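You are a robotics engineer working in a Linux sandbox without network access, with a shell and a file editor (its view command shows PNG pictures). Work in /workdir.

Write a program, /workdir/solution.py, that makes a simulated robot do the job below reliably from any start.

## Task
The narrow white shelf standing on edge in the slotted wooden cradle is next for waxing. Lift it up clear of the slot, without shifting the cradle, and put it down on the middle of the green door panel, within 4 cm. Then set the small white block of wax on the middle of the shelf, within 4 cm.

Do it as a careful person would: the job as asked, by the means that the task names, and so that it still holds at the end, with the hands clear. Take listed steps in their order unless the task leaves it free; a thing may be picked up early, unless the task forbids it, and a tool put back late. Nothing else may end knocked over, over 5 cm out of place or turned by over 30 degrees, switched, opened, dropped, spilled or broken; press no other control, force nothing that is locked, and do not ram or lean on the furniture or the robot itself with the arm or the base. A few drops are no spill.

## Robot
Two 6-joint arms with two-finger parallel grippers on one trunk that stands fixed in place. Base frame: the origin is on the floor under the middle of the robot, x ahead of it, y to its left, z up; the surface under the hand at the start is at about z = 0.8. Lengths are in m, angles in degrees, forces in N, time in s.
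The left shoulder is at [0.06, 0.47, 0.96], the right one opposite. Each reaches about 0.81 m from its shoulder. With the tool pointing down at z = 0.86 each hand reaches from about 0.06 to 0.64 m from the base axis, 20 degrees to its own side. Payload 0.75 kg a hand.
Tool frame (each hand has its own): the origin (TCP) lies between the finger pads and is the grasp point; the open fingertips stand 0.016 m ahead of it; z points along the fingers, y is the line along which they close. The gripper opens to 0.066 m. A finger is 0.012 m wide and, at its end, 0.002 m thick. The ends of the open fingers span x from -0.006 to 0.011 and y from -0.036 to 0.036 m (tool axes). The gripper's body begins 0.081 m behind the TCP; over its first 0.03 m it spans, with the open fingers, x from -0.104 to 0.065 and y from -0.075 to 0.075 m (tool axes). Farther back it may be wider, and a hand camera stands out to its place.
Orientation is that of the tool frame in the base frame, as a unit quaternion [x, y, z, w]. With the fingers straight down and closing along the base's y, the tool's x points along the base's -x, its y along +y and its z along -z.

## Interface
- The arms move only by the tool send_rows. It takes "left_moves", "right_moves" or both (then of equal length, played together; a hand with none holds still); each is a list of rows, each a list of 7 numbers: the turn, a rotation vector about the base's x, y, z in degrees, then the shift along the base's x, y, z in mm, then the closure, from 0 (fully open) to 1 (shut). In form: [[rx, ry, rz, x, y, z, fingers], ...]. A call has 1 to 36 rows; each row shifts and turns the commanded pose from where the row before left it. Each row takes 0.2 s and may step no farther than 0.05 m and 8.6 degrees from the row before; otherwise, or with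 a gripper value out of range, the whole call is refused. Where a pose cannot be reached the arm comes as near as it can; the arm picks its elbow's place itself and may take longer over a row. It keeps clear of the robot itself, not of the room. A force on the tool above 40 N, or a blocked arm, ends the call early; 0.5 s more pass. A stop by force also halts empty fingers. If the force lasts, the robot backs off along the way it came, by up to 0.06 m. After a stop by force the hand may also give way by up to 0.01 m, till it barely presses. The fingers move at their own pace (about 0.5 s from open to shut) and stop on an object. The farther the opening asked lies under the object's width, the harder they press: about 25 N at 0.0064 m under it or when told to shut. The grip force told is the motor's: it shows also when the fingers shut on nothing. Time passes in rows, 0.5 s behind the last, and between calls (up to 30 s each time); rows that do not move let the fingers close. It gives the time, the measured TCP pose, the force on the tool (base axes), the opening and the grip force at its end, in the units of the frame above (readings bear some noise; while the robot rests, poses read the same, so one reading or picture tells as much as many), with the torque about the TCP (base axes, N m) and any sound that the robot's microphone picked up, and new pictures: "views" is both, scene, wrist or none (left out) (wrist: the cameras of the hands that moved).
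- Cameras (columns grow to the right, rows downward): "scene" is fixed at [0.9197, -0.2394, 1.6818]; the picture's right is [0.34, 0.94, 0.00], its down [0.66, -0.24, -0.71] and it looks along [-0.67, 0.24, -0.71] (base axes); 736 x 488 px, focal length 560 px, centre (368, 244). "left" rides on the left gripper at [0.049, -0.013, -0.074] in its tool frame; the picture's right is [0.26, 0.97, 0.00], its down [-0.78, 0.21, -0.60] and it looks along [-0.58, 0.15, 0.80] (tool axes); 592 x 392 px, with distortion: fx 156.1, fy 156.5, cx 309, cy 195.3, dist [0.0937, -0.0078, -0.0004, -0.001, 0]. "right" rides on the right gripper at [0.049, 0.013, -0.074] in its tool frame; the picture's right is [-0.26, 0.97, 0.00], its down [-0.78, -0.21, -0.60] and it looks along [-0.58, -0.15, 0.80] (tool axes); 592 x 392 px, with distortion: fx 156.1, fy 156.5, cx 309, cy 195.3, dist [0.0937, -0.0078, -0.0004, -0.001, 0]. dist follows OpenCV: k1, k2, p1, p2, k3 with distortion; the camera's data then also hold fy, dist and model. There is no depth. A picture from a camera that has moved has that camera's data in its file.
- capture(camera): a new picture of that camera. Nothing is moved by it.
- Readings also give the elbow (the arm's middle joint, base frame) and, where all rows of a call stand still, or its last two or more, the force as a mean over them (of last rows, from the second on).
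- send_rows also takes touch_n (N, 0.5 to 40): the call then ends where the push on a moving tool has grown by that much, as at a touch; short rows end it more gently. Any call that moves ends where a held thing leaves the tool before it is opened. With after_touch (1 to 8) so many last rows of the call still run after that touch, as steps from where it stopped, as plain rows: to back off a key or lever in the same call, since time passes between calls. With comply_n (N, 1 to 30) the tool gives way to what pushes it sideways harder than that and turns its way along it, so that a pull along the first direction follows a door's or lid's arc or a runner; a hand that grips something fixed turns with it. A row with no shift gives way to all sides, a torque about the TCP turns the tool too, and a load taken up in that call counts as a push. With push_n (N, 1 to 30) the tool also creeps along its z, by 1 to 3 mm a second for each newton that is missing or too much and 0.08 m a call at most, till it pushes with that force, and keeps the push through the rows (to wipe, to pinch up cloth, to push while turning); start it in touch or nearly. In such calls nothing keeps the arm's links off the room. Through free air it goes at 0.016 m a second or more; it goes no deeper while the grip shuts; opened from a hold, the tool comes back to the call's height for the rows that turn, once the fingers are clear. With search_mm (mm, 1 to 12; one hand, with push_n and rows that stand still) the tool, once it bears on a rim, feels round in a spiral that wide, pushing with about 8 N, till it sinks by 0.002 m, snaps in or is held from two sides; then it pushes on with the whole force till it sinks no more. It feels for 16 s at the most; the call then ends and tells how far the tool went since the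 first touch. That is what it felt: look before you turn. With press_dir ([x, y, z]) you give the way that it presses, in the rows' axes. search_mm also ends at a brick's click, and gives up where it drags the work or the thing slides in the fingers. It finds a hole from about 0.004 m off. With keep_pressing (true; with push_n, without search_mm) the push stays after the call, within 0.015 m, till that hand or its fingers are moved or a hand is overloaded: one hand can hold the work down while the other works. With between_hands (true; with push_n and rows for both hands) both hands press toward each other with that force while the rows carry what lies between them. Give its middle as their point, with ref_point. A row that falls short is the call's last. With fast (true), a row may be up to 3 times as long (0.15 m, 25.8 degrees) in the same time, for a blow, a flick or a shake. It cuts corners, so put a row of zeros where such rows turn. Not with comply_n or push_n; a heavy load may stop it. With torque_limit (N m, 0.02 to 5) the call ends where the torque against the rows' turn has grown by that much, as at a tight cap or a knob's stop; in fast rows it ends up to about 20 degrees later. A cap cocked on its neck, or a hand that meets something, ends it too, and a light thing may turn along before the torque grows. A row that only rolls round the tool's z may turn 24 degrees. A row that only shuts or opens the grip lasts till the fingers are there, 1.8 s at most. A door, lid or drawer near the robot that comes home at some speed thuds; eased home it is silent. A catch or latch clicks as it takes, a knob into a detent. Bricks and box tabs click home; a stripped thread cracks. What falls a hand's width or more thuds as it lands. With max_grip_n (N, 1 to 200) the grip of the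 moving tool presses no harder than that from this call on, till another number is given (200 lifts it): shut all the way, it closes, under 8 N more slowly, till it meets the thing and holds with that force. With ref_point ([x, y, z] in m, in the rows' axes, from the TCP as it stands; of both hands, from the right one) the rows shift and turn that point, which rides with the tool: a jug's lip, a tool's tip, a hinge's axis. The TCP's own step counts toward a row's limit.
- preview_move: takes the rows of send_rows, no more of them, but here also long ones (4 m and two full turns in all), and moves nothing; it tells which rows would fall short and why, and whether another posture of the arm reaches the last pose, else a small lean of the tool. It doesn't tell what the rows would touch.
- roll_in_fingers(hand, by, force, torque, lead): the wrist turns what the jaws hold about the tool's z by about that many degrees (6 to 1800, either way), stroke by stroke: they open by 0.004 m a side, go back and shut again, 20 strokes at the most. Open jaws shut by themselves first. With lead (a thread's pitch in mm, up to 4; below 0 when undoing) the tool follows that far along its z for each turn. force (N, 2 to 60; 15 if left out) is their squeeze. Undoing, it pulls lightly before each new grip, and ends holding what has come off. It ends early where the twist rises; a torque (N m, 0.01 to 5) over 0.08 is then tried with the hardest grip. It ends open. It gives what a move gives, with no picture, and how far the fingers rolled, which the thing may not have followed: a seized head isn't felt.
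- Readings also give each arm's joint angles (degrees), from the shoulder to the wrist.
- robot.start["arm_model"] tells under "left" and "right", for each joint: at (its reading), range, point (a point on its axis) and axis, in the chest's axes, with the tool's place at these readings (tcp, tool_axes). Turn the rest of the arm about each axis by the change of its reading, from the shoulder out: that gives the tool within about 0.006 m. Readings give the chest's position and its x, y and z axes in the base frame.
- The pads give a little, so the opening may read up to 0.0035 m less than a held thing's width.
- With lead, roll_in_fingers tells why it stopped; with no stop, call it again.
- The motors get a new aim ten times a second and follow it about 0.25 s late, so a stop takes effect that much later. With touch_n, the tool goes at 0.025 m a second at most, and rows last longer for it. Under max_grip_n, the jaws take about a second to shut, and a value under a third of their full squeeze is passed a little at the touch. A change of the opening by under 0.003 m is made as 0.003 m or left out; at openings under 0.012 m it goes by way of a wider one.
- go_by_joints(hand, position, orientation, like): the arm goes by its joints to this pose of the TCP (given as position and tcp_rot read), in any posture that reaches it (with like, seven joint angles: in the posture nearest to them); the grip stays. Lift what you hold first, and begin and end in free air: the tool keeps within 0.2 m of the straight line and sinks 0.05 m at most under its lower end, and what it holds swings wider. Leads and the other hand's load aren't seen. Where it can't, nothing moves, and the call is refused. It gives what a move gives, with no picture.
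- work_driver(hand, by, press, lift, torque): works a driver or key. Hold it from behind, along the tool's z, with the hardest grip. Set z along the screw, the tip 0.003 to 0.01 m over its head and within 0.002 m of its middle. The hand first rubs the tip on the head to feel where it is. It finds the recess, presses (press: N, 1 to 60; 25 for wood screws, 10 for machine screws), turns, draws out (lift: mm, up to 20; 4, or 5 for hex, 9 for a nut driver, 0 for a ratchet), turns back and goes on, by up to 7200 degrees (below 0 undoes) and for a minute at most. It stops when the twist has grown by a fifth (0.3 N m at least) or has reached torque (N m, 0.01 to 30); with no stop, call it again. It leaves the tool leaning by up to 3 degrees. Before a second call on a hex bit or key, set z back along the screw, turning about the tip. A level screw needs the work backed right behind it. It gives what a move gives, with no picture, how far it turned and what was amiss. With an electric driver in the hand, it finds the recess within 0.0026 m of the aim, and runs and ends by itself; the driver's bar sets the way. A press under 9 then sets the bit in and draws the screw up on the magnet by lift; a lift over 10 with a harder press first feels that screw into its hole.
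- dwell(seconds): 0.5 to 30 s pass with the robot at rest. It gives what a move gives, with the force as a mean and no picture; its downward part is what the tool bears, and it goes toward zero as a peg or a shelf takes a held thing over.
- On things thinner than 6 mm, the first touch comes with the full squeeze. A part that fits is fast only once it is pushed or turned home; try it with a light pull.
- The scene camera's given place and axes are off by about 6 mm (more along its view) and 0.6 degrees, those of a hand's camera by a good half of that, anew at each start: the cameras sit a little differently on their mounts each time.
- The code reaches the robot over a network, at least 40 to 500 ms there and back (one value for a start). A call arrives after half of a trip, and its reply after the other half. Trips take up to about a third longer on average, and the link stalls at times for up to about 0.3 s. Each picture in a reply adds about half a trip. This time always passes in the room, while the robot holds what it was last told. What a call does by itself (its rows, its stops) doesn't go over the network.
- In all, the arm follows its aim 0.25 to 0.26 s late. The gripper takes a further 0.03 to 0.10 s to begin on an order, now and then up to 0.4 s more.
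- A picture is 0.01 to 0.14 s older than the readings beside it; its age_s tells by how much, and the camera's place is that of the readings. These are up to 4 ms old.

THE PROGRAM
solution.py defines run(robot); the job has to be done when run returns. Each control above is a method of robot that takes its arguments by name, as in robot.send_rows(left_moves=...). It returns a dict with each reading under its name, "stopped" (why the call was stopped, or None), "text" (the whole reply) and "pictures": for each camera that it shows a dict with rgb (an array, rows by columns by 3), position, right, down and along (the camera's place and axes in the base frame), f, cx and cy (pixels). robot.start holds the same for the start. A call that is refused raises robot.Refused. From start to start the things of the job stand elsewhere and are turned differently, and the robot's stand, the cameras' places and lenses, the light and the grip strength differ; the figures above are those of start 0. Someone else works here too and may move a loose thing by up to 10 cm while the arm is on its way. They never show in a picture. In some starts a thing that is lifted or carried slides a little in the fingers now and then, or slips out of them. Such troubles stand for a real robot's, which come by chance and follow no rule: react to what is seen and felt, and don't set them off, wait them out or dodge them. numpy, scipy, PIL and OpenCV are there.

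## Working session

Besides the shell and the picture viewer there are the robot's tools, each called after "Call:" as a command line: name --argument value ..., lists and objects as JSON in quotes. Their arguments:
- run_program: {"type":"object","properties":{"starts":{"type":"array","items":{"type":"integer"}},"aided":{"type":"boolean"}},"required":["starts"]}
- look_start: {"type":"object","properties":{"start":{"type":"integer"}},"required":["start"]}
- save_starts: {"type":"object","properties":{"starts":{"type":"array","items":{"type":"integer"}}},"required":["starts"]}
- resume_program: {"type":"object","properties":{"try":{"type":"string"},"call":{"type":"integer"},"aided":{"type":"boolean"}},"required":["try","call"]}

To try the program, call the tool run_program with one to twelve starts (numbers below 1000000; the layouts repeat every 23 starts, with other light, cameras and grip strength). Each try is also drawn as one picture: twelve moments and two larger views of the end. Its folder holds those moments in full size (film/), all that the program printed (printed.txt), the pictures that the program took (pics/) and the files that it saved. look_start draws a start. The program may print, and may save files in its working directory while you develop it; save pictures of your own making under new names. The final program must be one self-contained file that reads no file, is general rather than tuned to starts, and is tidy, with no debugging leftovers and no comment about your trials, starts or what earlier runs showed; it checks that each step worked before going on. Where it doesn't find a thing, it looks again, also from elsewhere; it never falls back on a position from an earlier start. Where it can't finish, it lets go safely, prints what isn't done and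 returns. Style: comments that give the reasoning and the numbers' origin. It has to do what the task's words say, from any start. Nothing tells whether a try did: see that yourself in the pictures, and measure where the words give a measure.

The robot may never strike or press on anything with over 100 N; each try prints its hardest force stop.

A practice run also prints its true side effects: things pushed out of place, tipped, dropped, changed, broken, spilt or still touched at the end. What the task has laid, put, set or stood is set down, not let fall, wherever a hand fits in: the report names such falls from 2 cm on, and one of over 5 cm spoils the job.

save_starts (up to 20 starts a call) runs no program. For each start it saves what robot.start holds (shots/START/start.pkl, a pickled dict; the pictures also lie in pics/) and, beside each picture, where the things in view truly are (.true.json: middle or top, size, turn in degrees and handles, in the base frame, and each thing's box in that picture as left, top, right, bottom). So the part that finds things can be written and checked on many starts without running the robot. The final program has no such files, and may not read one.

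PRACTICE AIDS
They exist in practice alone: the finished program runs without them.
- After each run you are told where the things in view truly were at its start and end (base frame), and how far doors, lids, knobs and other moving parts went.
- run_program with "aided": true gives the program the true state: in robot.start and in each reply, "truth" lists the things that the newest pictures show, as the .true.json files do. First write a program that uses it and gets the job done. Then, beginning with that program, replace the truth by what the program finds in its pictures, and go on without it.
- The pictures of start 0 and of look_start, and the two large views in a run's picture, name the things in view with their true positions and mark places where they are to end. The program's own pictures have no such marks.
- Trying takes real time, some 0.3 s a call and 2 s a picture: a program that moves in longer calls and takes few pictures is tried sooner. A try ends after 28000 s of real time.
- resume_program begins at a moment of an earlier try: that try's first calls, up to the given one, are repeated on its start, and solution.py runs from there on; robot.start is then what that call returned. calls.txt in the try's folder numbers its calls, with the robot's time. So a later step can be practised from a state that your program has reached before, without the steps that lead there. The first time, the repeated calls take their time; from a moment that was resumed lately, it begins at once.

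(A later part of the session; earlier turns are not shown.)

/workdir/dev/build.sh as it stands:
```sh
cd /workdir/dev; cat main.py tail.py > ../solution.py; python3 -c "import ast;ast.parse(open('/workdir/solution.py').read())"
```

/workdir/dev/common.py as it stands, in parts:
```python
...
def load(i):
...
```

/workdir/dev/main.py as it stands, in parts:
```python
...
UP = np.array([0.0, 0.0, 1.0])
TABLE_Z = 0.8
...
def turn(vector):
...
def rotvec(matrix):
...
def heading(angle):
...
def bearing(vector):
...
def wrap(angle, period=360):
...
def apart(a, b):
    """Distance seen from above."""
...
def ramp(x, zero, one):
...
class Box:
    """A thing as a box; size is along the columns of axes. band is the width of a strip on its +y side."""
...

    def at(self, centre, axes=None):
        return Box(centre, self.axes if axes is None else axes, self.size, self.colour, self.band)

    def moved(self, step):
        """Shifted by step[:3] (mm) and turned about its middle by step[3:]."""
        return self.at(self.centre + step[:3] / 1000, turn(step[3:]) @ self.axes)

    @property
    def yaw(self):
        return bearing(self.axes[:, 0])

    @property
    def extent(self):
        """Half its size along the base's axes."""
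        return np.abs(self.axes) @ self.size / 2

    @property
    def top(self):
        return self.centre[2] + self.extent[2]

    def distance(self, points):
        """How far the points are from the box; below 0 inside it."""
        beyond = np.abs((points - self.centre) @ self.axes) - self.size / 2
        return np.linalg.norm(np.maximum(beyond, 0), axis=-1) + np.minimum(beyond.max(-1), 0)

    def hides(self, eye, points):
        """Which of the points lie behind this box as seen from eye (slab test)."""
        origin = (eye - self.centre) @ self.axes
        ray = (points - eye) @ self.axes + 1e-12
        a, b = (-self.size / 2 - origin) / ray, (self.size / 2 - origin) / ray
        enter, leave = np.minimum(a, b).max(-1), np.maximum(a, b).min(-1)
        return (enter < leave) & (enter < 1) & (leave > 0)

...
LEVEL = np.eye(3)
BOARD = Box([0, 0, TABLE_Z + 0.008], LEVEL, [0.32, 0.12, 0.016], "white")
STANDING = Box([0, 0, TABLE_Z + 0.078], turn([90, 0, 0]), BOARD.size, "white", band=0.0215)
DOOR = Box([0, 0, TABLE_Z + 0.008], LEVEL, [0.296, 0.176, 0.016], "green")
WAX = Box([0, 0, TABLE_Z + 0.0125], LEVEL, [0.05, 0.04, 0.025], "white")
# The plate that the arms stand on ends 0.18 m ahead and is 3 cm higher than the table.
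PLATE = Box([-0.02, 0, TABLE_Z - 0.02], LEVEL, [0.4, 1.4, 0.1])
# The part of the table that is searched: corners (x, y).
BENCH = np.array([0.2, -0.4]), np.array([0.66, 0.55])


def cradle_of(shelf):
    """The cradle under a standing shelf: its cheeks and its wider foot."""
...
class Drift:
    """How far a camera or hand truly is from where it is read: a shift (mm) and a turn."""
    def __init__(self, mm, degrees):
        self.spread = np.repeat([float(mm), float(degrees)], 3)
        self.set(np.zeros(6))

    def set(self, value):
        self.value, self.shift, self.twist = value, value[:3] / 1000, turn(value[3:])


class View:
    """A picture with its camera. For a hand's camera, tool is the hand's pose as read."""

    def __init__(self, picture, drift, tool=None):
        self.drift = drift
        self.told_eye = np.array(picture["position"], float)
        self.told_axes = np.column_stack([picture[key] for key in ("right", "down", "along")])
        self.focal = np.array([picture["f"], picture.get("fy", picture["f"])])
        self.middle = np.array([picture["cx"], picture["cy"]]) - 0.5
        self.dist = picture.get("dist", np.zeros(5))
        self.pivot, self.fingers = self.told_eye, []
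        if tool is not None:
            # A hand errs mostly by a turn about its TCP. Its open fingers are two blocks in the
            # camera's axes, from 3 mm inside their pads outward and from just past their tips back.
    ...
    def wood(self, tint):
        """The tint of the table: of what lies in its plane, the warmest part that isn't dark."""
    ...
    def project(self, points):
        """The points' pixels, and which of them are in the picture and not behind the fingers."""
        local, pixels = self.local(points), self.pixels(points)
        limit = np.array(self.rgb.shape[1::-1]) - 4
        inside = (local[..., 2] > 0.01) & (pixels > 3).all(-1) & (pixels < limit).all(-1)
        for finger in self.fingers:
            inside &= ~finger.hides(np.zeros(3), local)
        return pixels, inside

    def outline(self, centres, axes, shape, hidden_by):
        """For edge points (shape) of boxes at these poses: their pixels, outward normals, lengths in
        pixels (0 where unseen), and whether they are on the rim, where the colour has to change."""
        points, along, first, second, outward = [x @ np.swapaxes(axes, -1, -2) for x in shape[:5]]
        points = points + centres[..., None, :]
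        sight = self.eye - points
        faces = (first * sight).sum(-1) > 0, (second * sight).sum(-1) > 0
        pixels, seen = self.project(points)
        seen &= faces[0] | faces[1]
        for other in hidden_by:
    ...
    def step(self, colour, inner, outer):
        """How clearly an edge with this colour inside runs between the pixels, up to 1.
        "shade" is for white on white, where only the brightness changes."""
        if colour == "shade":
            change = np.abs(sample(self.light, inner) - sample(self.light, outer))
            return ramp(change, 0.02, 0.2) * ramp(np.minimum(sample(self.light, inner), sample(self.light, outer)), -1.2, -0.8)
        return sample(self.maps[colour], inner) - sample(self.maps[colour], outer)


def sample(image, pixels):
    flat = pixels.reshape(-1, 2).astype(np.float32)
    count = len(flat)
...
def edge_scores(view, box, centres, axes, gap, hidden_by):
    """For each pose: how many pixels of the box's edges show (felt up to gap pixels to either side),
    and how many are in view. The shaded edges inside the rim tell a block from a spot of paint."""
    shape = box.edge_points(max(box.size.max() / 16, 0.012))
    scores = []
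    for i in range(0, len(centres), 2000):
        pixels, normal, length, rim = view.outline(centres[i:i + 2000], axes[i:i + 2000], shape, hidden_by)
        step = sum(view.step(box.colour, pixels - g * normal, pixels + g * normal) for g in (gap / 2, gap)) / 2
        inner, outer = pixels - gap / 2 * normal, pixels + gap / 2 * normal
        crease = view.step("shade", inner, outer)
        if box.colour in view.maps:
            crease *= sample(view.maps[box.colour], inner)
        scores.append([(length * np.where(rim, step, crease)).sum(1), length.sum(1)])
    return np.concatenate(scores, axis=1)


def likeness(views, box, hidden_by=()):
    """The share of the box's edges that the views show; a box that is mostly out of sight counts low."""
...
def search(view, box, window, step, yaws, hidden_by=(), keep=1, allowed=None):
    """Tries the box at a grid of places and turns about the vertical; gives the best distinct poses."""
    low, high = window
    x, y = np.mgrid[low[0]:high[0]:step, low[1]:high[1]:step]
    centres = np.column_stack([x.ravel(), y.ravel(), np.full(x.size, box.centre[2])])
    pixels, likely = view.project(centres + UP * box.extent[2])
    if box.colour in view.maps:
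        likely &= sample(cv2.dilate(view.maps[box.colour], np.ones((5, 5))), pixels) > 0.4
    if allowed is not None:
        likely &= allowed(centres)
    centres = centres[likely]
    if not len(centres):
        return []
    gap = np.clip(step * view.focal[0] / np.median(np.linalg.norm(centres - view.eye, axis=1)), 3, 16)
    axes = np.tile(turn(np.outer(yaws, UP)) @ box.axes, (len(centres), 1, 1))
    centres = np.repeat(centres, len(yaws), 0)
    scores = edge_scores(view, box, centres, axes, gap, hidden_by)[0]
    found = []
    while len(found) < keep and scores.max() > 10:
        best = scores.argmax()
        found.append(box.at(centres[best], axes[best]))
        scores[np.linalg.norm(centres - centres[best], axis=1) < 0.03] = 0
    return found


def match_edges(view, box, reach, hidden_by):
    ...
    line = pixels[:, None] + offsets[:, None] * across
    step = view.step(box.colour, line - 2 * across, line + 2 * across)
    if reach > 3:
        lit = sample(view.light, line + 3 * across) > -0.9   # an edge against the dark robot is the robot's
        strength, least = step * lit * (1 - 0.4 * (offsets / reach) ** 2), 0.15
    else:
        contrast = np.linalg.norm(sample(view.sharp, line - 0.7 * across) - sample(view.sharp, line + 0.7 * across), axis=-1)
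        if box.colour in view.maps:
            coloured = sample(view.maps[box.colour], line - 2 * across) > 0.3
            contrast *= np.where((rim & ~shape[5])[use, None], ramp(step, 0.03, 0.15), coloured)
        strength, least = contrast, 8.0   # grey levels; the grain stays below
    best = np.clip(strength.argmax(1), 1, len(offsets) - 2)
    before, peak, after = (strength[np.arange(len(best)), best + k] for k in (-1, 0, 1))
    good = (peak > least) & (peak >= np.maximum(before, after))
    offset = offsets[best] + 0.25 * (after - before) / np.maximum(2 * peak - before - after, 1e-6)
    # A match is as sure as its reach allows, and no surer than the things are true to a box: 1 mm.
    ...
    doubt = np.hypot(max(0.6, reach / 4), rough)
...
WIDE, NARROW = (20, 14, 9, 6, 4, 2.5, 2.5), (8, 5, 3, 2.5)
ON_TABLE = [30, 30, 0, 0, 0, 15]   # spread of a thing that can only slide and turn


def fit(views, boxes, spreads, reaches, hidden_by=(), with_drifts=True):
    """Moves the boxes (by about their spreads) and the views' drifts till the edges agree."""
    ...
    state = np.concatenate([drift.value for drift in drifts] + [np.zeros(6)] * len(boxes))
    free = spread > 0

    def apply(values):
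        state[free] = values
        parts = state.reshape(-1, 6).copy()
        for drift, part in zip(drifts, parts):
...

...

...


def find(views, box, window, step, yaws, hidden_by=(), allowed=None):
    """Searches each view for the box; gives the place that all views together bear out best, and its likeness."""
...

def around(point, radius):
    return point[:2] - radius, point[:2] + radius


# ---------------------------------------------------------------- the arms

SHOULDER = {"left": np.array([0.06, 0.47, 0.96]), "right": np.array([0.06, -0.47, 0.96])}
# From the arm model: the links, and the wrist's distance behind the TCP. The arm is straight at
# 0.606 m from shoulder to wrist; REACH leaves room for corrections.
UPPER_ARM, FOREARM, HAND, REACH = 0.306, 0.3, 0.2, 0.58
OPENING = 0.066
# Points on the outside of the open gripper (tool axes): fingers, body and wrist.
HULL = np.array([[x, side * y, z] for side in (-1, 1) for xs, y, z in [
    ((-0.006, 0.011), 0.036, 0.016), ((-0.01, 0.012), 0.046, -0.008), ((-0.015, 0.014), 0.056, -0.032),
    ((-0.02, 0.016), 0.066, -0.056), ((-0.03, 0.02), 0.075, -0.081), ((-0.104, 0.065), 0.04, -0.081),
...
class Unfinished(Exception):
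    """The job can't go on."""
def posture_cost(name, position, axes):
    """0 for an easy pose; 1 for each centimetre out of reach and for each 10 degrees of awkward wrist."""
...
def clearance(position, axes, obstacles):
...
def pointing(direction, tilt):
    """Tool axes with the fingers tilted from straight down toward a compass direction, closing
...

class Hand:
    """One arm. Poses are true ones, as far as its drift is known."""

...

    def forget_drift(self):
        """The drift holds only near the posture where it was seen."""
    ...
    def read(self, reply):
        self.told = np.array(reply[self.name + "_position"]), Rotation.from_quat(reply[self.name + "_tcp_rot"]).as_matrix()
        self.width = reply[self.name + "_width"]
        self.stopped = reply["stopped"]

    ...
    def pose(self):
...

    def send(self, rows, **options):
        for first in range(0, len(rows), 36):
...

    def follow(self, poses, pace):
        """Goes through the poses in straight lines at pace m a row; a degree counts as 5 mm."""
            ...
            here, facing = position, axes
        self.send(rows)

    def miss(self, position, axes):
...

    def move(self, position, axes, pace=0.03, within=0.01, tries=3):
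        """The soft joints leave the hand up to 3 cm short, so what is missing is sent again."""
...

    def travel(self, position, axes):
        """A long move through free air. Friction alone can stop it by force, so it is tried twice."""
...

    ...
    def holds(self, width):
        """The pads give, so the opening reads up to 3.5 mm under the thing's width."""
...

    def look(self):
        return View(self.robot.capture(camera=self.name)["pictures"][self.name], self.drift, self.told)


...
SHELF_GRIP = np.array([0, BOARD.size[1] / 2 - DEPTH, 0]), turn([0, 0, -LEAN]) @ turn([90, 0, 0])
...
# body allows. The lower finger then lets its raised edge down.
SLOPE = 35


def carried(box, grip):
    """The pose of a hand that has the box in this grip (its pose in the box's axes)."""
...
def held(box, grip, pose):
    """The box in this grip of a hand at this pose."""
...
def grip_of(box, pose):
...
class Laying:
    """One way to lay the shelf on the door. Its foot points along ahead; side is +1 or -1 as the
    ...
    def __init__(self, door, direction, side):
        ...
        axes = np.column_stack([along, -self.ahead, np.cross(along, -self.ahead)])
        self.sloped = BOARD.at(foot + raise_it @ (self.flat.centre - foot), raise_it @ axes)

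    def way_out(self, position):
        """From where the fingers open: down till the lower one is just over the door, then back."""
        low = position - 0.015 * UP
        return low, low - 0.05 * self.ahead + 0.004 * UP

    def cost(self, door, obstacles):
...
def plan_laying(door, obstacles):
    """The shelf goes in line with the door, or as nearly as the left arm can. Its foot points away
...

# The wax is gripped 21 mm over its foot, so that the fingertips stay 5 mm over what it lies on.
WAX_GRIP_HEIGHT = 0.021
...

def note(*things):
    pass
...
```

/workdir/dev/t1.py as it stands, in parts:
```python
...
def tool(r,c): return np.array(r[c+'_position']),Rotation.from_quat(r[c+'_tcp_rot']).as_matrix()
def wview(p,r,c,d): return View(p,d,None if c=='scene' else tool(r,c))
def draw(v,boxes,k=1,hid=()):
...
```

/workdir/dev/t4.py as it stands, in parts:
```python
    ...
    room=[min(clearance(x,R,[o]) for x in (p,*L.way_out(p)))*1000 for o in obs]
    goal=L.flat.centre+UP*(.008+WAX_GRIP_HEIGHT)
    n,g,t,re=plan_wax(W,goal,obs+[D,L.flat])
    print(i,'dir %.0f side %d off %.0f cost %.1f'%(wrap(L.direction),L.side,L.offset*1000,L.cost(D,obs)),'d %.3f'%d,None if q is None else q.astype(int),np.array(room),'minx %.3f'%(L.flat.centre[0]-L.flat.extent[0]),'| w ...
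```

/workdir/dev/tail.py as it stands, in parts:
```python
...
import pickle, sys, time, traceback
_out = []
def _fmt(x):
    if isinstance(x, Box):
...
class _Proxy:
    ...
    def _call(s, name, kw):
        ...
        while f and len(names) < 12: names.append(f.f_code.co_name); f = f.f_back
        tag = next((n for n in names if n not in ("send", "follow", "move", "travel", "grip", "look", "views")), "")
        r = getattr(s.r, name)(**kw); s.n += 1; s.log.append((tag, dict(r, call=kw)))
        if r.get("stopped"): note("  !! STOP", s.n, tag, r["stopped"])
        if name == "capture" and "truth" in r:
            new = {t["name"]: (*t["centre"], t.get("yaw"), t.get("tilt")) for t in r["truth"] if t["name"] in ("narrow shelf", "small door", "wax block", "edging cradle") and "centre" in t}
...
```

```bash
cd /workdir/dev; cp main.py main_v1.py; python3 - <<'E'
s=open('main.py').read()
def rep(a,b,n=1):
    global s
    assert s.count(a)==n,(a,s.count(a))
    s=s.replace(a,b)

rep('''    def hides(self, eye, points):''','''    def covers(self, points, margin):
        """Which of the points lie over or under this level box, widened by margin."""
        return (np.abs((points - self.centre) @ self.axes)[..., :2] < self.size[:2] / 2 + margin).all(-1)

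    def hides(self, eye, points):''')
rep('''WAX = Box([0, 0, TABLE_Z + 0.0125], LEVEL, [0.05, 0.04, 0.025], "white")
''','''# The wax is 50 x 40 x 25 mm, but with its rounded edges it looks this large.
WAX_SIZE = np.array([0.0475, 0.0375, 0.024])
''')
rep('''BENCH = np.array([0.2, -0.4]), np.array([0.66, 0.55])
''','''BENCH = np.array([0.19, -0.4]), np.array([0.66, 0.55])
''')
rep('''        self.spread = np.repeat([float(mm), float(degrees)], 3)
        self.set(np.zeros(6))
''','''        self.spread = np.repeat([float(mm), float(degrees)], 3)
        self.set(np.zeros(6))
''')
rep('''        self.value, self.shift, self.twist = value, value[:3] / 1000, turn(value[3:])
''','''        self.value, self.shift, self.twist = value, value[:3] / 1000, turn(value[3:])

    def settle(self):
        """Keeps it as it is from now on, so that a half-hidden thing can't pull it away."""
        self.spread = np.zeros(6)

    @property
    def settled(self):
        return not self.spread.any()
''')
rep('''    """A picture with its camera. For a hand's camera, tool is the hand's pose as read."""

    def __init__(self, picture, drift, tool=None):
        self.drift = drift
''','''    """A picture with its camera. screens are boxes round the arms that may be in the way.
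    For a hand's camera, tool is the hand's pose as read."""

    def __init__(self, picture, drift, screens=(), tool=None):
        self.drift, self.screens = drift, screens
''')
rep('''        """The points' pixels, and which of them are in the picture and not behind the fingers."""''',
'''        """The points' pixels, and which of them are in the picture and not behind the robot."""''')
rep('''            inside &= ~finger.hides(np.zeros(3), local)
        return pixels, inside
''','''            inside &= ~finger.hides(np.zeros(3), local)
        for screen in self.screens:
            inside &= ~screen.hides(self.eye, points)
        return pixels, inside

    def mark_plain(self, board):
        """Marks a lying board's top as a plain ground: any edge in it belongs to a thing on it."""
        corners = np.array([[-1, -1, 1], [1, -1, 1], [1, 1, 1], [-1, 1, 1]]) * (board.size / 2 - [0.007, 0.007, 0])
        rim = np.linspace(corners, np.roll(corners, -1, 0), 10, axis=1).reshape(-1, 3)
        pixels = np.clip(self.pixels(board.centre + rim @ board.axes.T), -2000, 2000).astype(np.int32)
        self.maps["plain"] = cv2.fillPoly(np.zeros_like(self.light), [pixels], 1.0)
''')
rep('''        """How clearly an edge with this colour inside runs between the pixels, up to 1.
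        "shade" is for white on white, where only the brightness changes."""
        if colour == "shade":
            change = np.abs(sample(self.light, inner) - sample(self.light, outer))
            return ramp(change, 0.02, 0.2) * ramp(np.minimum(sample(self.light, inner), sample(self.light, outer)), -1.2, -0.8)
        return sample(self.maps[colour], inner) - sample(self.maps[colour], outer)
''','''        """How clearly an edge with this colour inside runs between the pixels, up to 1.
        On a plain ground, white on white, only the brightness changes."""
        within, beyond = sample(self.maps[colour], inner), sample(self.maps[colour], outer)
        return self.crease(inner, outer) * within * beyond if colour == "plain" else within - beyond

    def crease(self, inner, outer):
        """How clearly the brightness changes between the pixels, up to 1; the dark robot doesn't count."""
        a, b = sample(self.light, inner), sample(self.light, outer)
        return ramp(np.abs(a - b), 0.02, 0.2) * ramp(np.minimum(a, b), -1.2, -0.8)
''')
rep('''        crease = view.step("shade", inner, outer)
        if box.colour in view.maps:
            crease *= sample(view.maps[box.colour], inner)
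''','''        crease = view.crease(inner, outer) * sample(view.maps[box.colour], inner)
''')
rep('''    pixels, likely = view.project(centres + UP * box.extent[2])
    if box.colour in view.maps:
        likely &= sample(cv2.dilate(view.maps[box.colour], np.ones((5, 5))), pixels) > 0.4
''','''    # Only places where the middle of its top has the colour, or is covered, are worth trying.
    tops = centres + UP * box.extent[2]
    pixels, inside = view.project(tops)
    likely = inside & (sample(cv2.dilate(view.maps[box.colour], np.ones((5, 5))), pixels) > 0.4)
    for other in [*hidden_by, *view.screens]:
        likely |= other.hides(view.eye, tops) & (box.size[0] > 0.1)
''')
rep('''        if box.colour in view.maps:
            coloured = sample(view.maps[box.colour], line - 2 * across) > 0.3
            contrast *= np.where((rim & ~shape[5])[use, None], ramp(step, 0.03, 0.15), coloured)
''','''        coloured = sample(view.maps[box.colour], line - 2 * across) > 0.3
        contrast *= np.where((rim & ~shape[5])[use, None], ramp(step, 0.03, 0.15), coloured)
''')
rep('''ON_TABLE = [30, 30, 0, 0, 0, 15]   # spread of a thing that can only slide and turn
''','''# Spreads: of a thing that can only slide and turn, and of one whose place is known.
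ON_TABLE, FIXED = [30, 30, 0, 0, 0, 15], [0] * 6
''')
rep('''    free = spread > 0

''','''    free = spread > 0
    if not free.any():
        return boxes

''')
rep('''def around(point, radius):
    return point[:2] - radius, point[:2] + radius
''','''def around(point, radius):
    return point[:2] - radius, point[:2] + radius


def track(views, box, hidden_by=()):
    """The box as it was, unless the views show it clearly better elsewhere: things get moved by 10 cm."""
    needed = max(1.25 * likeness(views, box, hidden_by), 0.35)
    if needed > 0.9:
        return box
    found, score = find(views, box, around(box.centre, 0.12), 0.012, np.arange(-48, 49, 6), hidden_by)
    note("track", box, needed / 1.25, found, score)
    return found if score > needed else box
''')

# arms
rep('''class Hand:
    """One arm.''','''def link(start, end):
    """A box round one of the arm's links."""
    along = (end - start) / np.linalg.norm(end - start)
    side = heading(bearing(along) + 90)
    return Box((start + end) / 2, np.column_stack([along, side, np.cross(along, side)]), [FOREARM + 0.06, 0.07, 0.07])


class Hand:
    """One arm.''')
rep('''        self.width = reply[self.name + "_width"]
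''','''        self.elbow = np.array(reply[self.name + "_elbow"])
        self.width = reply[self.name + "_width"]
        self.upthrust = reply[self.name + "_contact_force"][2]
''')
rep('''    def send(self, rows, **options):''','''    @property
    def bulk(self):
        """Boxes round the fingers, the gripper's body and the two links."""
        position, axes = self.told
        return [Box(position + axes @ [0, 0, -0.035], axes, [0.04, self.width + 0.04, 0.11]),
                Box(position + axes @ [0, 0, -0.15], axes, [0.14, 0.14, 0.15]),
                link(position - HAND * axes[:, 2], self.elbow), link(self.elbow, SHOULDER[self.name])]

    def send(self, rows, **options):''')
rep('''    def follow(self, poses, pace):''','''    def follow(self, poses, pace, **options):''')
rep('''        self.send(rows)
''','''        self.send(rows, **options)
''')
rep('''    def move(self, position, axes, pace=0.03, within=0.01, tries=3):''','''    def move(self, position, axes, pace=0.03, within=0.01, tries=4):''')
rep('''    def travel(self, position, axes):''','''    def creep(self, position, axes, stride, within=0.003, slack=0.02):
        """Goes along a straight line near things. A joint that has to turn back starts some degrees late,
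        which would swing the hand by centimetres; so each short step is aimed anew from where the hand is.
        In the last slack of the way it also ends where the hand bears on something."""
        start = self.pose[0]
        length = np.linalg.norm(position - start) + 1e-9
        way, done = (position - start) / length, 0.0
        for _ in range(int(1.5 * length / stride) + 6):
            self.follow([(start + min(done + stride, length) * way, axes)], 0.008)
            before, done = done, (self.pose[0] - start) @ way
            bears = self.upthrust > BEARING and done - before < stride / 2 and length - done < slack
            if self.stopped or bears or self.miss(position, axes) < within:
                break
        return self.miss(position, axes)

    def travel(self, position, axes):''')
rep('''OPENING = 0.066
''','''OPENING = 0.066
# On the way down the joints' friction alone reads as up to 9 N upward; more is a thing beneath.
BEARING = 11.0
''')
rep('''    def look(self):
        return View(self.robot.capture(camera=self.name)["pictures"][self.name], self.drift, self.told)
''','''    def look(self, screens=()):
        return View(self.robot.capture(camera=self.name)["pictures"][self.name], self.drift, screens, self.told)
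''')

# plans
rep('''SLOPE = 35
''','''# As that finger opens it takes the shelf SKID ahead with it.
SLOPE, SKID = 35, 0.02
''')
rep('''        self.sloped = BOARD.at(foot + raise_it @ (self.flat.centre - foot), raise_it @ axes)

    def way_out(self, position):
        """From where the fingers open: down till the lower one is just over the door, then back."""
        low = position - 0.015 * UP
        return low, low - 0.05 * self.ahead + 0.004 * UP
''','''        self.sloped = BOARD.at(foot + raise_it @ (self.flat.centre - foot) - SKID * self.ahead, raise_it @ axes)

    def way_out(self, position, grip=SHELF_GRIP):
        """From where the fingers open: down till the lower one is just over the door, then back.
        Where the shelf has slid outward in the fingers, they start from higher up."""
        slid = max(0.0, grip[0][1] - SHELF_GRIP[0][1])
        low = position - (0.015 + slid * np.sin(np.radians(SLOPE))) * UP
        return low, low - 0.05 * self.ahead + 0.004 * UP
''')
i=s.index('# The wax is gripped 21 mm'); j=s.index('def note(')
s=s[:i]+open('/dev/stdin').read() if False else s[:i]+'@@JOB@@'+s[j:]
open('main_head.txt','w').write(s)
E
cat > job.txt <<'E'
def wax_grip_point(wax):
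    """Level with its top if it lies flat, which leaves the fingertips 8 mm over the ground."""
    return wax.centre + UP * (max(0.024, wax.size[2] - 0.01) - wax.size[2] / 2)


def outward(name, position, tilt):
    """The easiest tool axes with this tilt: pointing away from the shoulder."""
    return pointing(bearing(position - SHOULDER[name]), tilt)


def plan_wax(wax, goal, obstacles):
    """The hand, the direction and tilt of its fingers, and whether it reaches over the goal too.
    The same tilt serves to take and to set down, so that the wax stays level."""
    position, over_goal = wax_grip_point(wax), goal + 0.085 * UP
    plans = []
    for name, quarter, tilt in itertools.product(SHOULDER, range(4), range(0, 45, 5)):
        direction = wax.yaw + 90 * quarter
        swivel = abs(wrap(direction - bearing(position - SHOULDER[name])))
        if swivel > 120:
            continue
        axes = pointing(direction, tilt)
        taking = max(posture_cost(name, position + lift * UP, axes) for lift in (0, 0.06))
        setting = posture_cost(name, over_goal, outward(name, goal, tilt))
        reaches = setting < 0.5
        cramped = max(0.0, 0.015 - clearance(position, axes, obstacles)) / 0.003
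        # Across its narrow side the fingers have 13 mm to spare, across the wide one 8 mm.
        cost = 2 * taking + cramped + (setting if reaches else 3) + tilt / 40 + 0.5 * (quarter % 2) + swivel / 200
        plans.append((cost, name, direction, tilt, reaches))
    return min(plans)[1:]


# ---------------------------------------------------------------- the job

# Where the hands wait, out of the scene camera's way, and places from which they overlook the table.
REST = {"left": np.array([0.3, 0.46, 1.1]), "right": np.array([0.34, -0.44, 1.1])}
OVERLOOK = [("left", np.array([0.36, 0.25, 1.1])), ("right", np.array([0.3, -0.15, 1.1])),
            ("left", np.array([0.2, 0.1, 1.1]))]
# The task allows 4 cm. What is measured as more than CENTRED off is put right, which leaves room
# for the error of the measurement and for a shift when the wax is set down.
ALLOWED, CENTRED = 0.04, 0.027
HELD = [12, 12, 12, 4, 4, 4]   # spread of a held shelf: the hand's drift, and sliding in the fingers


class Job:
    def __init__(self, robot):
        self.robot = robot
        self.hands = {name: Hand(robot, name) for name in SHOULDER}
        self.left, self.right = self.hands.values()
        self.scene_drift = Drift(6, 0.6)
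        self.watching = False   # whether the right hand is at its lookout over the door
        self.door = None
        self.cradle = []
        self.shelf = None       # once it lies on the door
        self.wax = None         # as last seen, while it is not in a hand

    # ---- looking

    def scene(self, reply=None):
        reply = reply or self.robot.capture(camera="scene")
        return View(reply["pictures"]["scene"], self.scene_drift, self.left.bulk + self.right.bulk)

    def views(self):
        return [self.scene(), self.right.look(self.left.bulk)] if self.watching else [self.scene()]

    def go(self, hand, position, axes):
        self.watching &= hand is not self.right
        hand.travel(position, axes)

    def rest(self, hand):
        self.go(hand, REST[hand.name], pointing(0, 0))

    def watch(self):
        """Gives fresh views of the door. The right hand looks from beside and above, clear of its own
        fingers and of the shelf's way; on arriving, it learns its drift from the door and what is on it."""
        if self.watching:
            return self.views()
        position = self.door.centre + [0.05, -0.22, 0.27]
        z = self.door.centre - [0.03, 0, 0] - position
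        y = np.cross(z, [-1, 0, 0])
        axes = np.column_stack([np.cross(y, z), y, z])
        self.right.travel(position, axes / np.linalg.norm(axes, axis=0))
        self.watching = True
        views = self.views()
        boards = [track(views[:1], self.shelf)] if self.shelf else []
        door = track(views[:1], self.door, boards)
        spreads = [FIXED if self.scene_drift.settled else ON_TABLE] + [ON_TABLE] * len(boards)
        self.door = fit(views, [door, *boards], spreads, WIDE)[0]
        note("watch", self.door, [likeness([v], self.door, boards) for v in views], self.scene_drift.value, self.right.drift.value)
        for view in views:
            view.drift.settle()
        return views

    def locate(self, name, finder, views):
        """Gives what finder finds in the views. Failing that, it looks again with the hands out of
        the way, and then from above with each of them."""
        found = finder(views)
        if not found:
            for hand in self.hands.values():
                self.rest(hand)
            found = finder(self.views())
        for side, position in OVERLOOK:
            if not found:
                hand = self.hands[side]
                self.go(hand, position, pointing(0, 0) @ turn([0, 15, 0]))
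                found = finder([hand.look()])
                self.rest(hand)
        if not found:
            raise Unfinished(f"the {name} can't be found")
        return found

    @staticmethod
    def find_door(views):
        door, score = find(views, DOOR, BENCH, 0.015, np.arange(0, 180, 6))
        note("door", door, score)
        return door if score > 0.4 else None

    @staticmethod
    def find_standing_shelf(views):
        # Its faces take on the colour of the wood round them, so only about half its edges show.
        shelf, score = find(views, STANDING, BENCH, 0.01, np.arange(0, 180, 4))
        note("shelf", shelf, score)
        return shelf if score > 0.33 else None

    def find_lying_shelf(self, views):
        board = BOARD.at(self.door.centre + UP * (self.door.size[2] + BOARD.size[2]) / 2)
        shelf, score = find(views, board, around(self.door.centre, 0.13), 0.012, np.arange(0, 180, 5))
        note("flat", shelf, score)
        return shelf if score > 0.5 else None

    # ---- the shelf

    def take_shelf(self, shelf):
        """Lines the left hand up with the shelf and grips it. The light cradle would follow any
        error, so the hand looks three times on its way down, and all looks are fitted together."""
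        hand = self.left
        position, axes = carried(shelf, SHELF_GRIP)
        # From straight above and behind its near end, the strip shows in full against the wood.
        hand.travel(position + 0.13 * UP + 0.15 * shelf.axes[:, 0], axes)
        if track([self.scene()], shelf) is not shelf:
            return False
        # Along the shelf this look tells little, so the search goes across it.
        window = around(shelf.centre, np.abs(shelf.axes[:2]) @ [0.01, 0, 0.05])
        views = [hand.look()]
        shelf, score = find(views, shelf, window, 0.004, np.arange(-10, 11, 2), cradle_of(shelf))
        note("wrist shelf", shelf, score)
        if score < 0.25:
            return False
        shelf, = fit(views, [shelf], [ON_TABLE], WIDE[2:], cradle_of(shelf))
        for height, least in ((0.06, 0.4), (0.012, 0.2)):   # close by, the hand's shadow dims the strip
            position, axes = carried(shelf, SHELF_GRIP)
            miss = hand.move(position + height * UP, axes, 0.02, 0.003, 6)
            views.append(hand.look())
            shelf, = fit(views, [shelf], [ON_TABLE], WIDE[1:], cradle_of(shelf))
            score = likeness(views[-1:], shelf, cradle_of(shelf))
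            note("near shelf", shelf, score, miss, hand.drift.value)
            if miss > 0.008 or score < least:
                return False
        self.cradle = cradle_of(shelf)
        miss = hand.move(*carried(shelf, SHELF_GRIP), 0.01, 0.0012, 6)
        note("at shelf", miss)
        if miss > 0.005:
            return False
        hand.grip(0)
        return hand.holds(BOARD.size[2])

    def lift_shelf(self):
        """Draws the shelf straight up out of the slot, which is 42 mm deep, and then higher."""
        hand = self.left
        position, axes = hand.pose
        miss = hand.creep(position + 0.06 * UP, axes, 0.007, 0.006)
        note("lift", miss)
        if not hand.holds(BOARD.size[2]):
            return False
        if miss > 0.015:
            raise Unfinished("the shelf is stuck in its slot")
        hand.move(position + 0.12 * UP, axes, 0.015, 0.015)
        return hand.holds(BOARD.size[2])

    def carry_shelf(self, way, grip):
        """Takes the shelf to 7 cm over the door. It turns about the vertical and about its length
        alone, so that neither end dips."""
        hand = self.left
        hand.forget_drift()
        for _ in range(3):   # friction alone can stop a long move by force
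            start, facing = hand.pose
            end, axes = carried(way.sloped, grip)
            end = end + 0.07 * UP
            swing = wrap(way.sloped.yaw - held(BOARD, grip, hand.pose).yaw) * UP
            roll = rotvec(turn(-swing) @ axes @ facing.T)
            hand.follow([(start + s * (end - start), turn(s * swing) @ turn(s * roll) @ facing)
                         for s in (0.25, 0.5, 0.75, 1)], 0.02)
            if not hand.holds(BOARD.size[2]):
                return False
            if hand.miss(end, axes) < 0.02:
                break
        if hand.miss(end, axes) > 0.04:
            raise Unfinished("the left arm did not get the shelf over the door panel")
        return True

    def lower_shelf(self):
        """Carries the held shelf to the door and lays it down. Twice on the way down it measures
        where the shelf hangs, which takes in the hand's drift and any sliding in the fingers."""
        hand, grip = self.left, SHELF_GRIP
        way, heights = None, []
        for _ in range(8):
            if not heights:
                way, heights = plan_laying(self.door, [PLATE, *self.cradle]), [0.02, -0.003]
                if not self.carry_shelf(way, grip):
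                    return False
            views = self.views()
            board, = fit(views, [held(BOARD, grip, hand.pose)], [HELD], WIDE[1:])
            score = likeness(views, board)
            if score > 0.4:
                grip = grip_of(board, hand.pose)
            door, self.door = self.door, track(views, self.door, [board])
            note("held", self.door, board, score, likeness(views, self.door, [board]), grip[0] * 1000, rotvec(grip[1] @ SHELF_GRIP[1].T))
            if apart(door.centre, self.door.centre) > 0.015:
                heights = []
                continue
            way = Laying(self.door, way.direction, way.side)
            position, axes = carried(way.sloped, grip)
            miss = hand.creep(position + heights.pop(0) * UP, axes, 0.015, 0.004)
            note("lower", miss)
            if not hand.holds(BOARD.size[2]):
                return False
            if not heights:
                break
        else:
            raise Unfinished("the door panel does not stay in one place")
        # Opened slowly, the lower finger stays under the shelf and lets it down gently.
        hand.grip(OPENING, rows=12)
        position, axes = hand.pose
        low, out = way.way_out(position, grip)
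        hand.creep(low, axes, 0.01, 0.004)
        hand.move(out, axes, 0.006, tries=1)
        hand.move(out + 0.14 * UP, axes, within=0.03)
        self.rest(hand)
        return True

    def back_off(self, hand):
        """Opens the fingers, draws them back the way they point, and goes up and away."""
        if hand.closure:
            hand.grip(OPENING)
        position, axes = hand.pose
        position = position - 0.04 * axes[:, 2] + 0.01 * UP
        hand.creep(position, axes, 0.02, 0.015)
        hand.move(position + 0.07 * UP, axes, within=0.03)
        self.rest(hand)

    def lay_shelf(self):
        views = self.watch()
        for _ in range(5):
            shelf = self.locate("shelf", self.find_standing_shelf, views)
            if not self.watching:
                self.watch()
            if self.take_shelf(shelf) and self.lift_shelf() and self.lower_shelf():
                return
            self.back_off(self.left)
            views = self.watch()
            # A shelf that slipped out is back in its slot, or lies on the door.
            if self.find_lying_shelf(views):
                return
        raise Unfinished("the shelf could not be carried to the door panel")

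    def measure_shelf(self):
        """Finds the shelf lying on the door, and the door under it. Gives the views."""
        views = self.watch()
        self.shelf = self.locate("shelf on the door panel", self.find_lying_shelf, views)
        self.door = track(views, self.door, [self.shelf])
        note("measured", self.door, self.shelf, apart(self.door.centre, self.shelf.centre), likeness(views, self.door, [self.shelf]))
        return views

    def draw_shelf(self):
        """Presses two fingertips on the shelf and draws it toward the door's middle. Their rubber
        holds better than the board does on the door."""
        spot = self.shelf.centre + UP * (BOARD.size[2] / 2 + 0.016)
        shift = (Laying(self.door, self.shelf.yaw - 90, 1).flat.centre - self.shelf.centre) * [1, 1, 0]
        _, name, tilt = min((max(posture_cost(name, spot + step, outward(name, spot, tilt)) for step in (0.05 * UP, shift))
                             + tilt / 40, name, tilt) for name in SHOULDER for tilt in range(0, 45, 5))
        hand, axes = self.hands[name], outward(name, spot, tilt)
        self.go(hand, spot + 0.06 * UP, axes)
        hand.creep(spot - 0.003 * UP, axes, 0.012)
        goal = hand.pose[0] + shift
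        for _ in range(4):
            hand.follow([(np.array([*goal[:2], hand.pose[0][2]]), axes)], 0.005, push_n=8)
            note("draw", name, (hand.pose[0] - goal) * 1000, hand.upthrust, hand.stopped)
            if hand.stopped or apart(hand.pose[0], goal) < 0.004:
                break
        hand.creep(hand.pose[0] + 0.015 * UP, axes, 0.007, 0.006)
        self.back_off(hand)

    # ---- the wax

    def find_wax(self, views):
        """The wax on the shelf, else on the door or the table. Once dropped it may lie on any side."""
        shelf, door = self.shelf, self.door
        fit(views, [shelf], [FIXED], WIDE)
        for view in views:
            view.mark_plain(shelf)
        # The hands reach 0.64 m from the base; the white pots stand beyond that.
        grounds = [(shelf.top, "plain", 0.3, lambda c: shelf.covers(c, -0.01)),
                   (TABLE_Z, "white", 0.45, lambda c: ~door.covers(c, 0.01) & ~shelf.covers(c, 0.015) & (np.hypot(*c.T[:2]) < 0.64)),
                   (door.top, "white", 0.45, lambda c: door.covers(c, 0.01) & ~shelf.covers(c, 0.015))]
        for height, colour, least, allowed in grounds:
            found = []
            for order, handicap in (([0, 1, 2], 0), ([0, 2, 1], 0.08), ([1, 2, 0], 0.08)):
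                box = Box([0, 0, height + WAX_SIZE[order[2]] / 2], LEVEL, WAX_SIZE[order], colour)
                wax, score = find(views, box, BENCH, 0.006, np.arange(0, 180, 15), [shelf, *self.cradle[:1]], allowed)
                found.append((score - handicap, wax))
            note("wax", colour, found)
            score, wax = max(found, key=lambda pair: pair[0])
            if score > least:
                return wax
        return None

    def take_wax(self, hand, wax, direction, tilt):
        """Nears the wax along the fingers, where the camera keeps it in view, and grips it. Gives how high
        the hand reads over the wax's foot, or None where the wax is no longer there or slips out."""
        swivel, views = direction - wax.yaw, []

        def grip_pose(back):
            axes = pointing(wax.yaw + swivel, tilt)
            return wax_grip_point(wax) - back * axes[:, 2], axes

        # How far back the hand looks, how far off the wax may then be, and the least likeness.
        for back, leeway, least in ((0.11, 0.04, 0.4), (0.06, 0.02, 0.4), (0.03, 0.012, 0.25)):
            if not views:
                self.go(hand, *grip_pose(back))
            elif hand.creep(*grip_pose(back), 0.025, 0.004, 0) > 0.012:
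                return None
            views.append(hand.look())
            if wax.colour == "plain":
                fit(views, [self.shelf], [FIXED], WIDE[1:])
                views[-1].mark_plain(self.shelf)
                least *= 0.6
            seen, score = find(views[-1:], wax, around(wax.centre, leeway), leeway / 10, np.arange(-20, 21, 5), self.cradle)
            note("wrist wax", back, seen, score)
            if score < least:
                return None
            wax, = fit(views, [seen], [ON_TABLE], WIDE[2:], self.cradle)
            note("   fitted", wax, likeness(views[-1:], wax), hand.drift.value)
        miss = hand.creep(*grip_pose(0), 0.012)
        note("at wax", miss)
        if miss > 0.01:
            return None
        hand.grip(0)
        width = wax.size[0 if abs(wrap(swivel, 180)) > 45 else 1] + 0.002
        if not hand.holds(width):
            return None
        self.wax, (position, axes) = None, hand.pose
        height = hand.told[0][2] - wax.top + wax.size[2]
        hand.creep(position + 0.02 * UP, axes, 0.01, 0.008)
        hand.move(position + 0.11 * UP, axes, 0.02, 0.02)
        return height if hand.holds(width) else None

    @staticmethod
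    def set_down_wax(hand, position, tilt):
        """position is the TCP's. The fingers open only when the wax stands."""
        axes, width = outward(hand.name, position, tilt), hand.width
        hand.travel(position + 0.085 * UP, axes)
        for height, stride in ((0.025, 0.025), (-0.002, 0.01)):
            if hand.holds(width):
                miss = hand.creep(position + height * UP, axes, stride, 0.004)
                note("set", miss, hand.upthrust)
        if hand.holds(width) and miss > 0.02:
            raise Unfinished("the wax could not be lowered to its place")

    def handover_place(self, hand, wax, tilt, obstacles):
        """A free place on the table for the other hand to take the wax from: as near to the shelf as
        this hand gets, and between the wax and the door, where the table is known to be."""
        places = [np.array([x, y, TABLE_Z]) for x in np.linspace(wax.centre[0], self.door.centre[0], 5)
                  for y in np.linspace(wax.centre[1], self.door.centre[1], 30)]
        for place in sorted(places, key=lambda p: apart(p, self.shelf.centre)):
            axes = outward(hand.name, place, tilt)
            if (min(box.distance(place) for box in obstacles) > 0.06 and clearance(place + 0.024 * UP, axes, obstacles) > 0.015
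                    and posture_cost(hand.name, place + 0.085 * UP, axes) < 0.5):
                return place
        raise Unfinished("neither arm reaches both the wax and the shelf")

    def move_wax(self):
        wax, goal = self.wax, np.array([*self.shelf.centre[:2], self.shelf.top])
        obstacles = [PLATE, *self.cradle] + [box for box in (self.door, self.shelf) if box.top > wax.top - wax.size[2] + 0.005]
        name, direction, tilt, reaches = plan_wax(wax, goal, obstacles)
        note("plan", name, direction, tilt, reaches)
        hand = self.hands[name]
        if not reaches:
            goal = self.handover_place(hand, wax, tilt, obstacles)
        height = self.take_wax(hand, wax, direction, tilt)
        if height is not None:
            self.set_down_wax(hand, goal + height * UP, tilt)
        self.back_off(hand)

    # ---- the whole

    def shelf_within(self, distance):
        return self.shelf is not None and apart(self.shelf.centre, self.door.centre) < distance

    def wax_within(self, distance):
        return self.wax is not None and self.wax.colour == "plain" and apart(self.wax.centre, self.shelf.centre) < distance

    def do(self):
        self.door = self.locate("door panel", self.find_door, [self.scene(self.robot.start)])
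        self.lay_shelf()
        views = self.measure_shelf()
        for _ in range(4):
            if not self.shelf_within(CENTRED):
                self.draw_shelf()
                views = self.measure_shelf()
        for tries_left in reversed(range(8)):
            self.wax = self.locate("wax", self.find_wax, views)
            if self.wax_within(CENTRED) or not tries_left:
                break
            self.move_wax()
            views = self.measure_shelf()

    def let_go(self):
        """Lowers what a hand still holds till it bears on something, opens slowly and clears away."""
        for hand in self.hands.values():
            position, axes = hand.pose
            if hand.closure and hand.width > 0.008:
                hand.creep(np.array([*position[:2], TABLE_Z + 0.02]), axes, 0.008, slack=1.0)
                hand.grip(OPENING, rows=12)
            if hand.pose[0][2] < REST[hand.name][2] - 0.06:
                self.back_off(hand)


E
cat > runpart.txt <<'E'
def note(*things):
    pass


def run(robot):
    job = Job(robot)
    for step in (job.do, job.let_go):
        try:
            step()
        except (Unfinished, robot.Refused) as reason:
            print(f"Stopped: {reason}.")
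    if not job.shelf_within(ALLOWED):
        print("Not done: the shelf is not on the middle of the door panel.")
    if not job.wax_within(ALLOWED):
        print("Not done: the wax is not on the middle of the shelf.")
E
python3 - <<'E'
s=open('/workdir/dev/main_head.txt').read()
s=s[:s.index('@@JOB@@')]+open('/workdir/dev/job.txt').read()+open('/workdir/dev/runpart.txt').read()
open('/workdir/dev/main.py','w').write(s)
E
rm main_head.txt job.txt runpart.txt
sed -i 's/return (DOOR if t\[.name.\]==.small door. else WAX).at(c,R)/return DOOR.at(c,R) if t["name"]=="small door" else Box(c,R,WAX_SIZE,"white")/; s/View(p,d,None if/View(p,d,(),None if/' t1.py
sed -i 's/goal=L.flat.centre+UP\*(.008+WAX_GRIP_HEIGHT)/goal=L.flat.centre+UP*.008/; s/W.centre+UP\*.0085/wax_grip_point(W)/' t4.py
python3 t4.py; python3 -c "
import pickle;s=pickle.load(open('/workdir/shots/0/start.pkl','rb'));print(s.keys())"
```

```text
[[ 0.9  0.0 -0.4]
 [-0.4  0.0 -0.9]
 [ 0.0  1.0  0.0]]
[[ 0.9 -0.0 -0.4]
 [-0.4  0.0 -0.9]
 [ 0.0  1.0 -0.0]]
0 dir 0 side 1 off 0 cost 0.4 d 0.443 [-76  27  97  81  39 -34] [  10.7  220.8  224.4] minx 0.285 | wax left 39  10 True 53 0.0s
1 dir 0 side 1 off 0 cost 0.1 d 0.581 [-75  55  44  56  47   1] [  30.1  220.8  224.4] minx 0.335 | wax right 86  20 True 46 0.0s
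2 dir -10 side 1 off 0 cost 0.6 d 0.580 [-78  55  45  53  41   6] [  11.9  205.2  210.6] minx 0.258 | wax right 52  25 True 18 0.0s
3 dir -100 side -1 off 15 cost 1.3 d 0.419 [ -53   23  104 -106   16   43] [ 102.2   23.5   44.0] minx 0.194 | wax left -121  15 True 47 0.0s
4 dir -5 side 1 off 0 cost 0.5 d 0.517 [-78  40  74  69  39 -16] [  11.9  212.8  217.3] minx 0.269 | wax left 33  30 True 44 0.0s
5 dir -20 side 1 off 0 cost 0.7 d 0.570 [-75  52  51  48  30  16] [  17.6  191.8  188.8] minx 0.234 | wax right 75 wide 15 True 43 0.0s
6 dir 5 side 1 off 0 cost 1.2 d 0.532 [-83  43  68  66  52 -20] [   3.4  264.0  264.2] minx 0.242 | wax left 32 wide 25 True 20 0.0s
7 dir 0 side 1 off 0 cost 0.4 d 0.516 [-78  40  74  69  43 -19] [  10.7  220.8  224.4] minx 0.285 | wax right 92  30 True 25 0.0s
8 dir 0 side 1 off 0 cost 0.0 d 0.521 [-73  41  73  68  39 -15] [  30.1  220.8  224.4] minx 0.335 | wax right 87 wide 30 True 23 0.0s
9 dir -101 side -1 off 15 cost 0.9 d 0.407 [ -50   22  107 -105   19   44] [ 109.8   23.5   38.2] minx 0.198 | wax left 19  10 True 41 0.0s
10 dir 0 side 1 off 0 cost 0.4 d 0.491 [-78  35  83  73  42 -25] [  10.7  220.8  224.4] minx 0.285 | wax left 20  20 True 21 0.0s
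11 dir 0 side 1 off 0 cost 0.4 d 0.520 [-78  40  73  68  44 -19] [  10.7  220.8  224.4] minx 0.285 | wax left 27  30 True 43 0.0s
12 dir -95 side -1 off 0 cost 0.5 d 0.441 [-47  27  98 -97  16  34] [ 151.0   14.9   26.1] minx 0.259 | wax left -97  20 True 22 0.0s
13 dir -20 side 1 off 15 cost 1.9 d 0.573 [-79  53  49  50  33  13] [   7.2  183.7  178.7] minx 0.199 | wax right 76 wide 0 True 33 0.0s
14 dir -25 side 1 off 15 cost 1.6 d 0.567 [-77  51  53  45  27  20] [  11.9  177.9  168.6] minx 0.198 | wax right 69  5 True 41 0.0s
15 dir 0 side 1 off 0 cost 0.4 d 0.563 [-79  50  55  61  48  -8] [  10.7  220.8  224.4] minx 0.285 | wax left -9  40 True 38 0.0s
16 dir 0 side 1 off 0 cost 0.0 d 0.488 [-71  34  84  75  36 -23] [  30.1  220.8  224.4] minx 0.335 | wax left 28  25 True 55 0.0s
17 dir 0 side 1 off 0 cost 0.4 d 0.551 [-79  47  60  63  47 -11] [  10.7  220.8  224.4] minx 0.285 | wax right 96  20 True 48 0.0s
18 dir 0 side 1 off 0 cost 0.4 d 0.570 [-79  52  51  60  49  -6] [  10.7  220.8  224.4] minx 0.285 | wax left 41 wide 40 True 13 0.0s
19 dir -20 side 1 off 0 cost 0.7 d 0.571 [-75  52  50  47  30  16] [  17.6  191.8  188.8] minx 0.234 | wax right 71  20 True 27 0.0s
20 dir -2 side 1 off 0 cost 0.8 d 0.521 [-80  41  73  68  44 -18] [   7.2  192.0  194.5] minx 0.260 | wax left 59 wide 30 True 32 0.0s
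21 dir 2 side 1 off 0 cost 1.2 d 0.414 [-83  23 105  81  45 -40] [   3.4  223.6  222.6] minx 0.231 | wax left -72 wide 0 True 19 0.0s
22 dir 1 side 1 off 0 cost 0.8 d 0.560 [-82  49  56  62  51 -11] [   7.2  213.2  214.8] minx 0.261 | wax right 46  10 True 31 0.0s
dict_keys(['stopped', 'text', 't', 'left_position', 'left_tcp_rot', 'left_contact_force', 'left_wrist_torque', 'left_width', 'left_grip_force', 'left_joint angles', 'left_elbow', 'right_position', 'right_tcp_rot', 'right_contact_force', 'right_wrist_torque', 'right_width', 'right_grip_force', 'right_joint angles', 'right_elbow', 'chest position', 'chest axes', 'pictures', 'arm_model'])
```

```bash
cd /workdir/dev; python3 - <<'E'
s=open('tail.py').read()
s=s.replace('''("send", "follow", "move", "travel", "grip", "look", "views")), "")
''','''("send", "follow", "move", "travel", "grip", "look", "views", "creep", "scene", "go")), "")
        if name == "send_rows" and tag in TRACE: kw["views"] = "scene"
''').replace('if name == "capture" and "truth" in r:','if r.get("pictures") and "truth" in r:').replace('_out = []','_out = []\nTRACE = ("lower_shelf",)')
open('tail.py','w').write(s)
s=open('main.py').read()
s=s.replace('hand.move(out, axes, 0.006, tries=1)','hand.creep(out, axes, 0.012, 0.004, 0)')
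open('main.py','w').write(s)
E
sh build.sh
```

```text
(no output)
```

Call:
run_program --starts '[21,3]' --aided true

```text
start 21: the program ran to its end; ended at 131 s after 86 calls; force stops 0; side effects: none; picture: runs/008_start21/film.png
truly, at the start (base frame, m): narrow shelf middle [0.48, 0.272, 0.878], turned -90.0 degrees; small door middle [0.297, -0.012, 0.808], turned 92.0 degrees; wax block middle [0.262, 0.186, 0.812], turned -162.0 degrees; slice of bread middle [0.34, -0.479, 0.807]; slice of bread middle [0.35, -0.619, 0.807]; edging cradle middle [0.48, 0.272, 0.83], turned -90.0 degrees; sandwich press plate middle [0.673, -0.65, 0.893], turned to -0.0 degrees (shut 0.0, open 100.0); sandwich press middle [0.696, -0.65, 0.834], turned -90.0 degrees; pencilled batten middle [0.56, -0.158, 0.809], turned -180.0 degrees; side plate middle [0.36, -0.83, 0.81], turned -180.0 degrees; pot of worktop oil middle [0.65, 0.302, 0.833], turned -90.0 degrees
truly, at the end (base frame, m): narrow shelf middle [0.296, -0.012, 0.824], turned -89.0 degrees; small door middle [0.297, -0.012, 0.808], turned 92.0 degrees; wax block middle [0.296, -0.013, 0.844], turned -154.0 degrees; pencilled batten middle [0.56, -0.158, 0.809], turned -180.0 degrees; slice of bread middle [0.34, -0.479, 0.807]; edging cradle middle [0.479, 0.272, 0.83], turned -90.0 degrees
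truly, parts that move: sandwich press plate turns from 0 (shut) to 100 (open) degrees: -0 at the start, -0 to -0 on the way, -0 at the end

start 3: the program ran to its end; ended at 192 s after 113 calls; force stops 0; side effects: none; picture: runs/008_start3/film.png
truly, at the start (base frame, m): narrow shelf middle [0.48, 0.217, 0.878], turned -90.0 degrees; small door middle [0.347, -0.052, 0.808], turned 175.0 degrees; wax block middle [0.323, 0.227, 0.812], turned -121.0 degrees; edging cradle middle [0.48, 0.217, 0.83], turned -90.0 degrees; pencilled batten middle [0.56, -0.213, 0.809], turned -180.0 degrees
truly, at the end (base frame, m): narrow shelf middle [0.366, -0.042, 0.824], turned -15.0 degrees; small door middle [0.347, -0.051, 0.808], turned 175.0 degrees; wax block middle [0.374, -0.041, 0.844], turned -63.0 degrees; pencilled batten middle [0.56, -0.213, 0.809], turned -180.0 degrees; slice of bread middle [0.34, -0.529, 0.807]; edging cradle middle [0.483, 0.217, 0.83], turned -90.0 degrees
```

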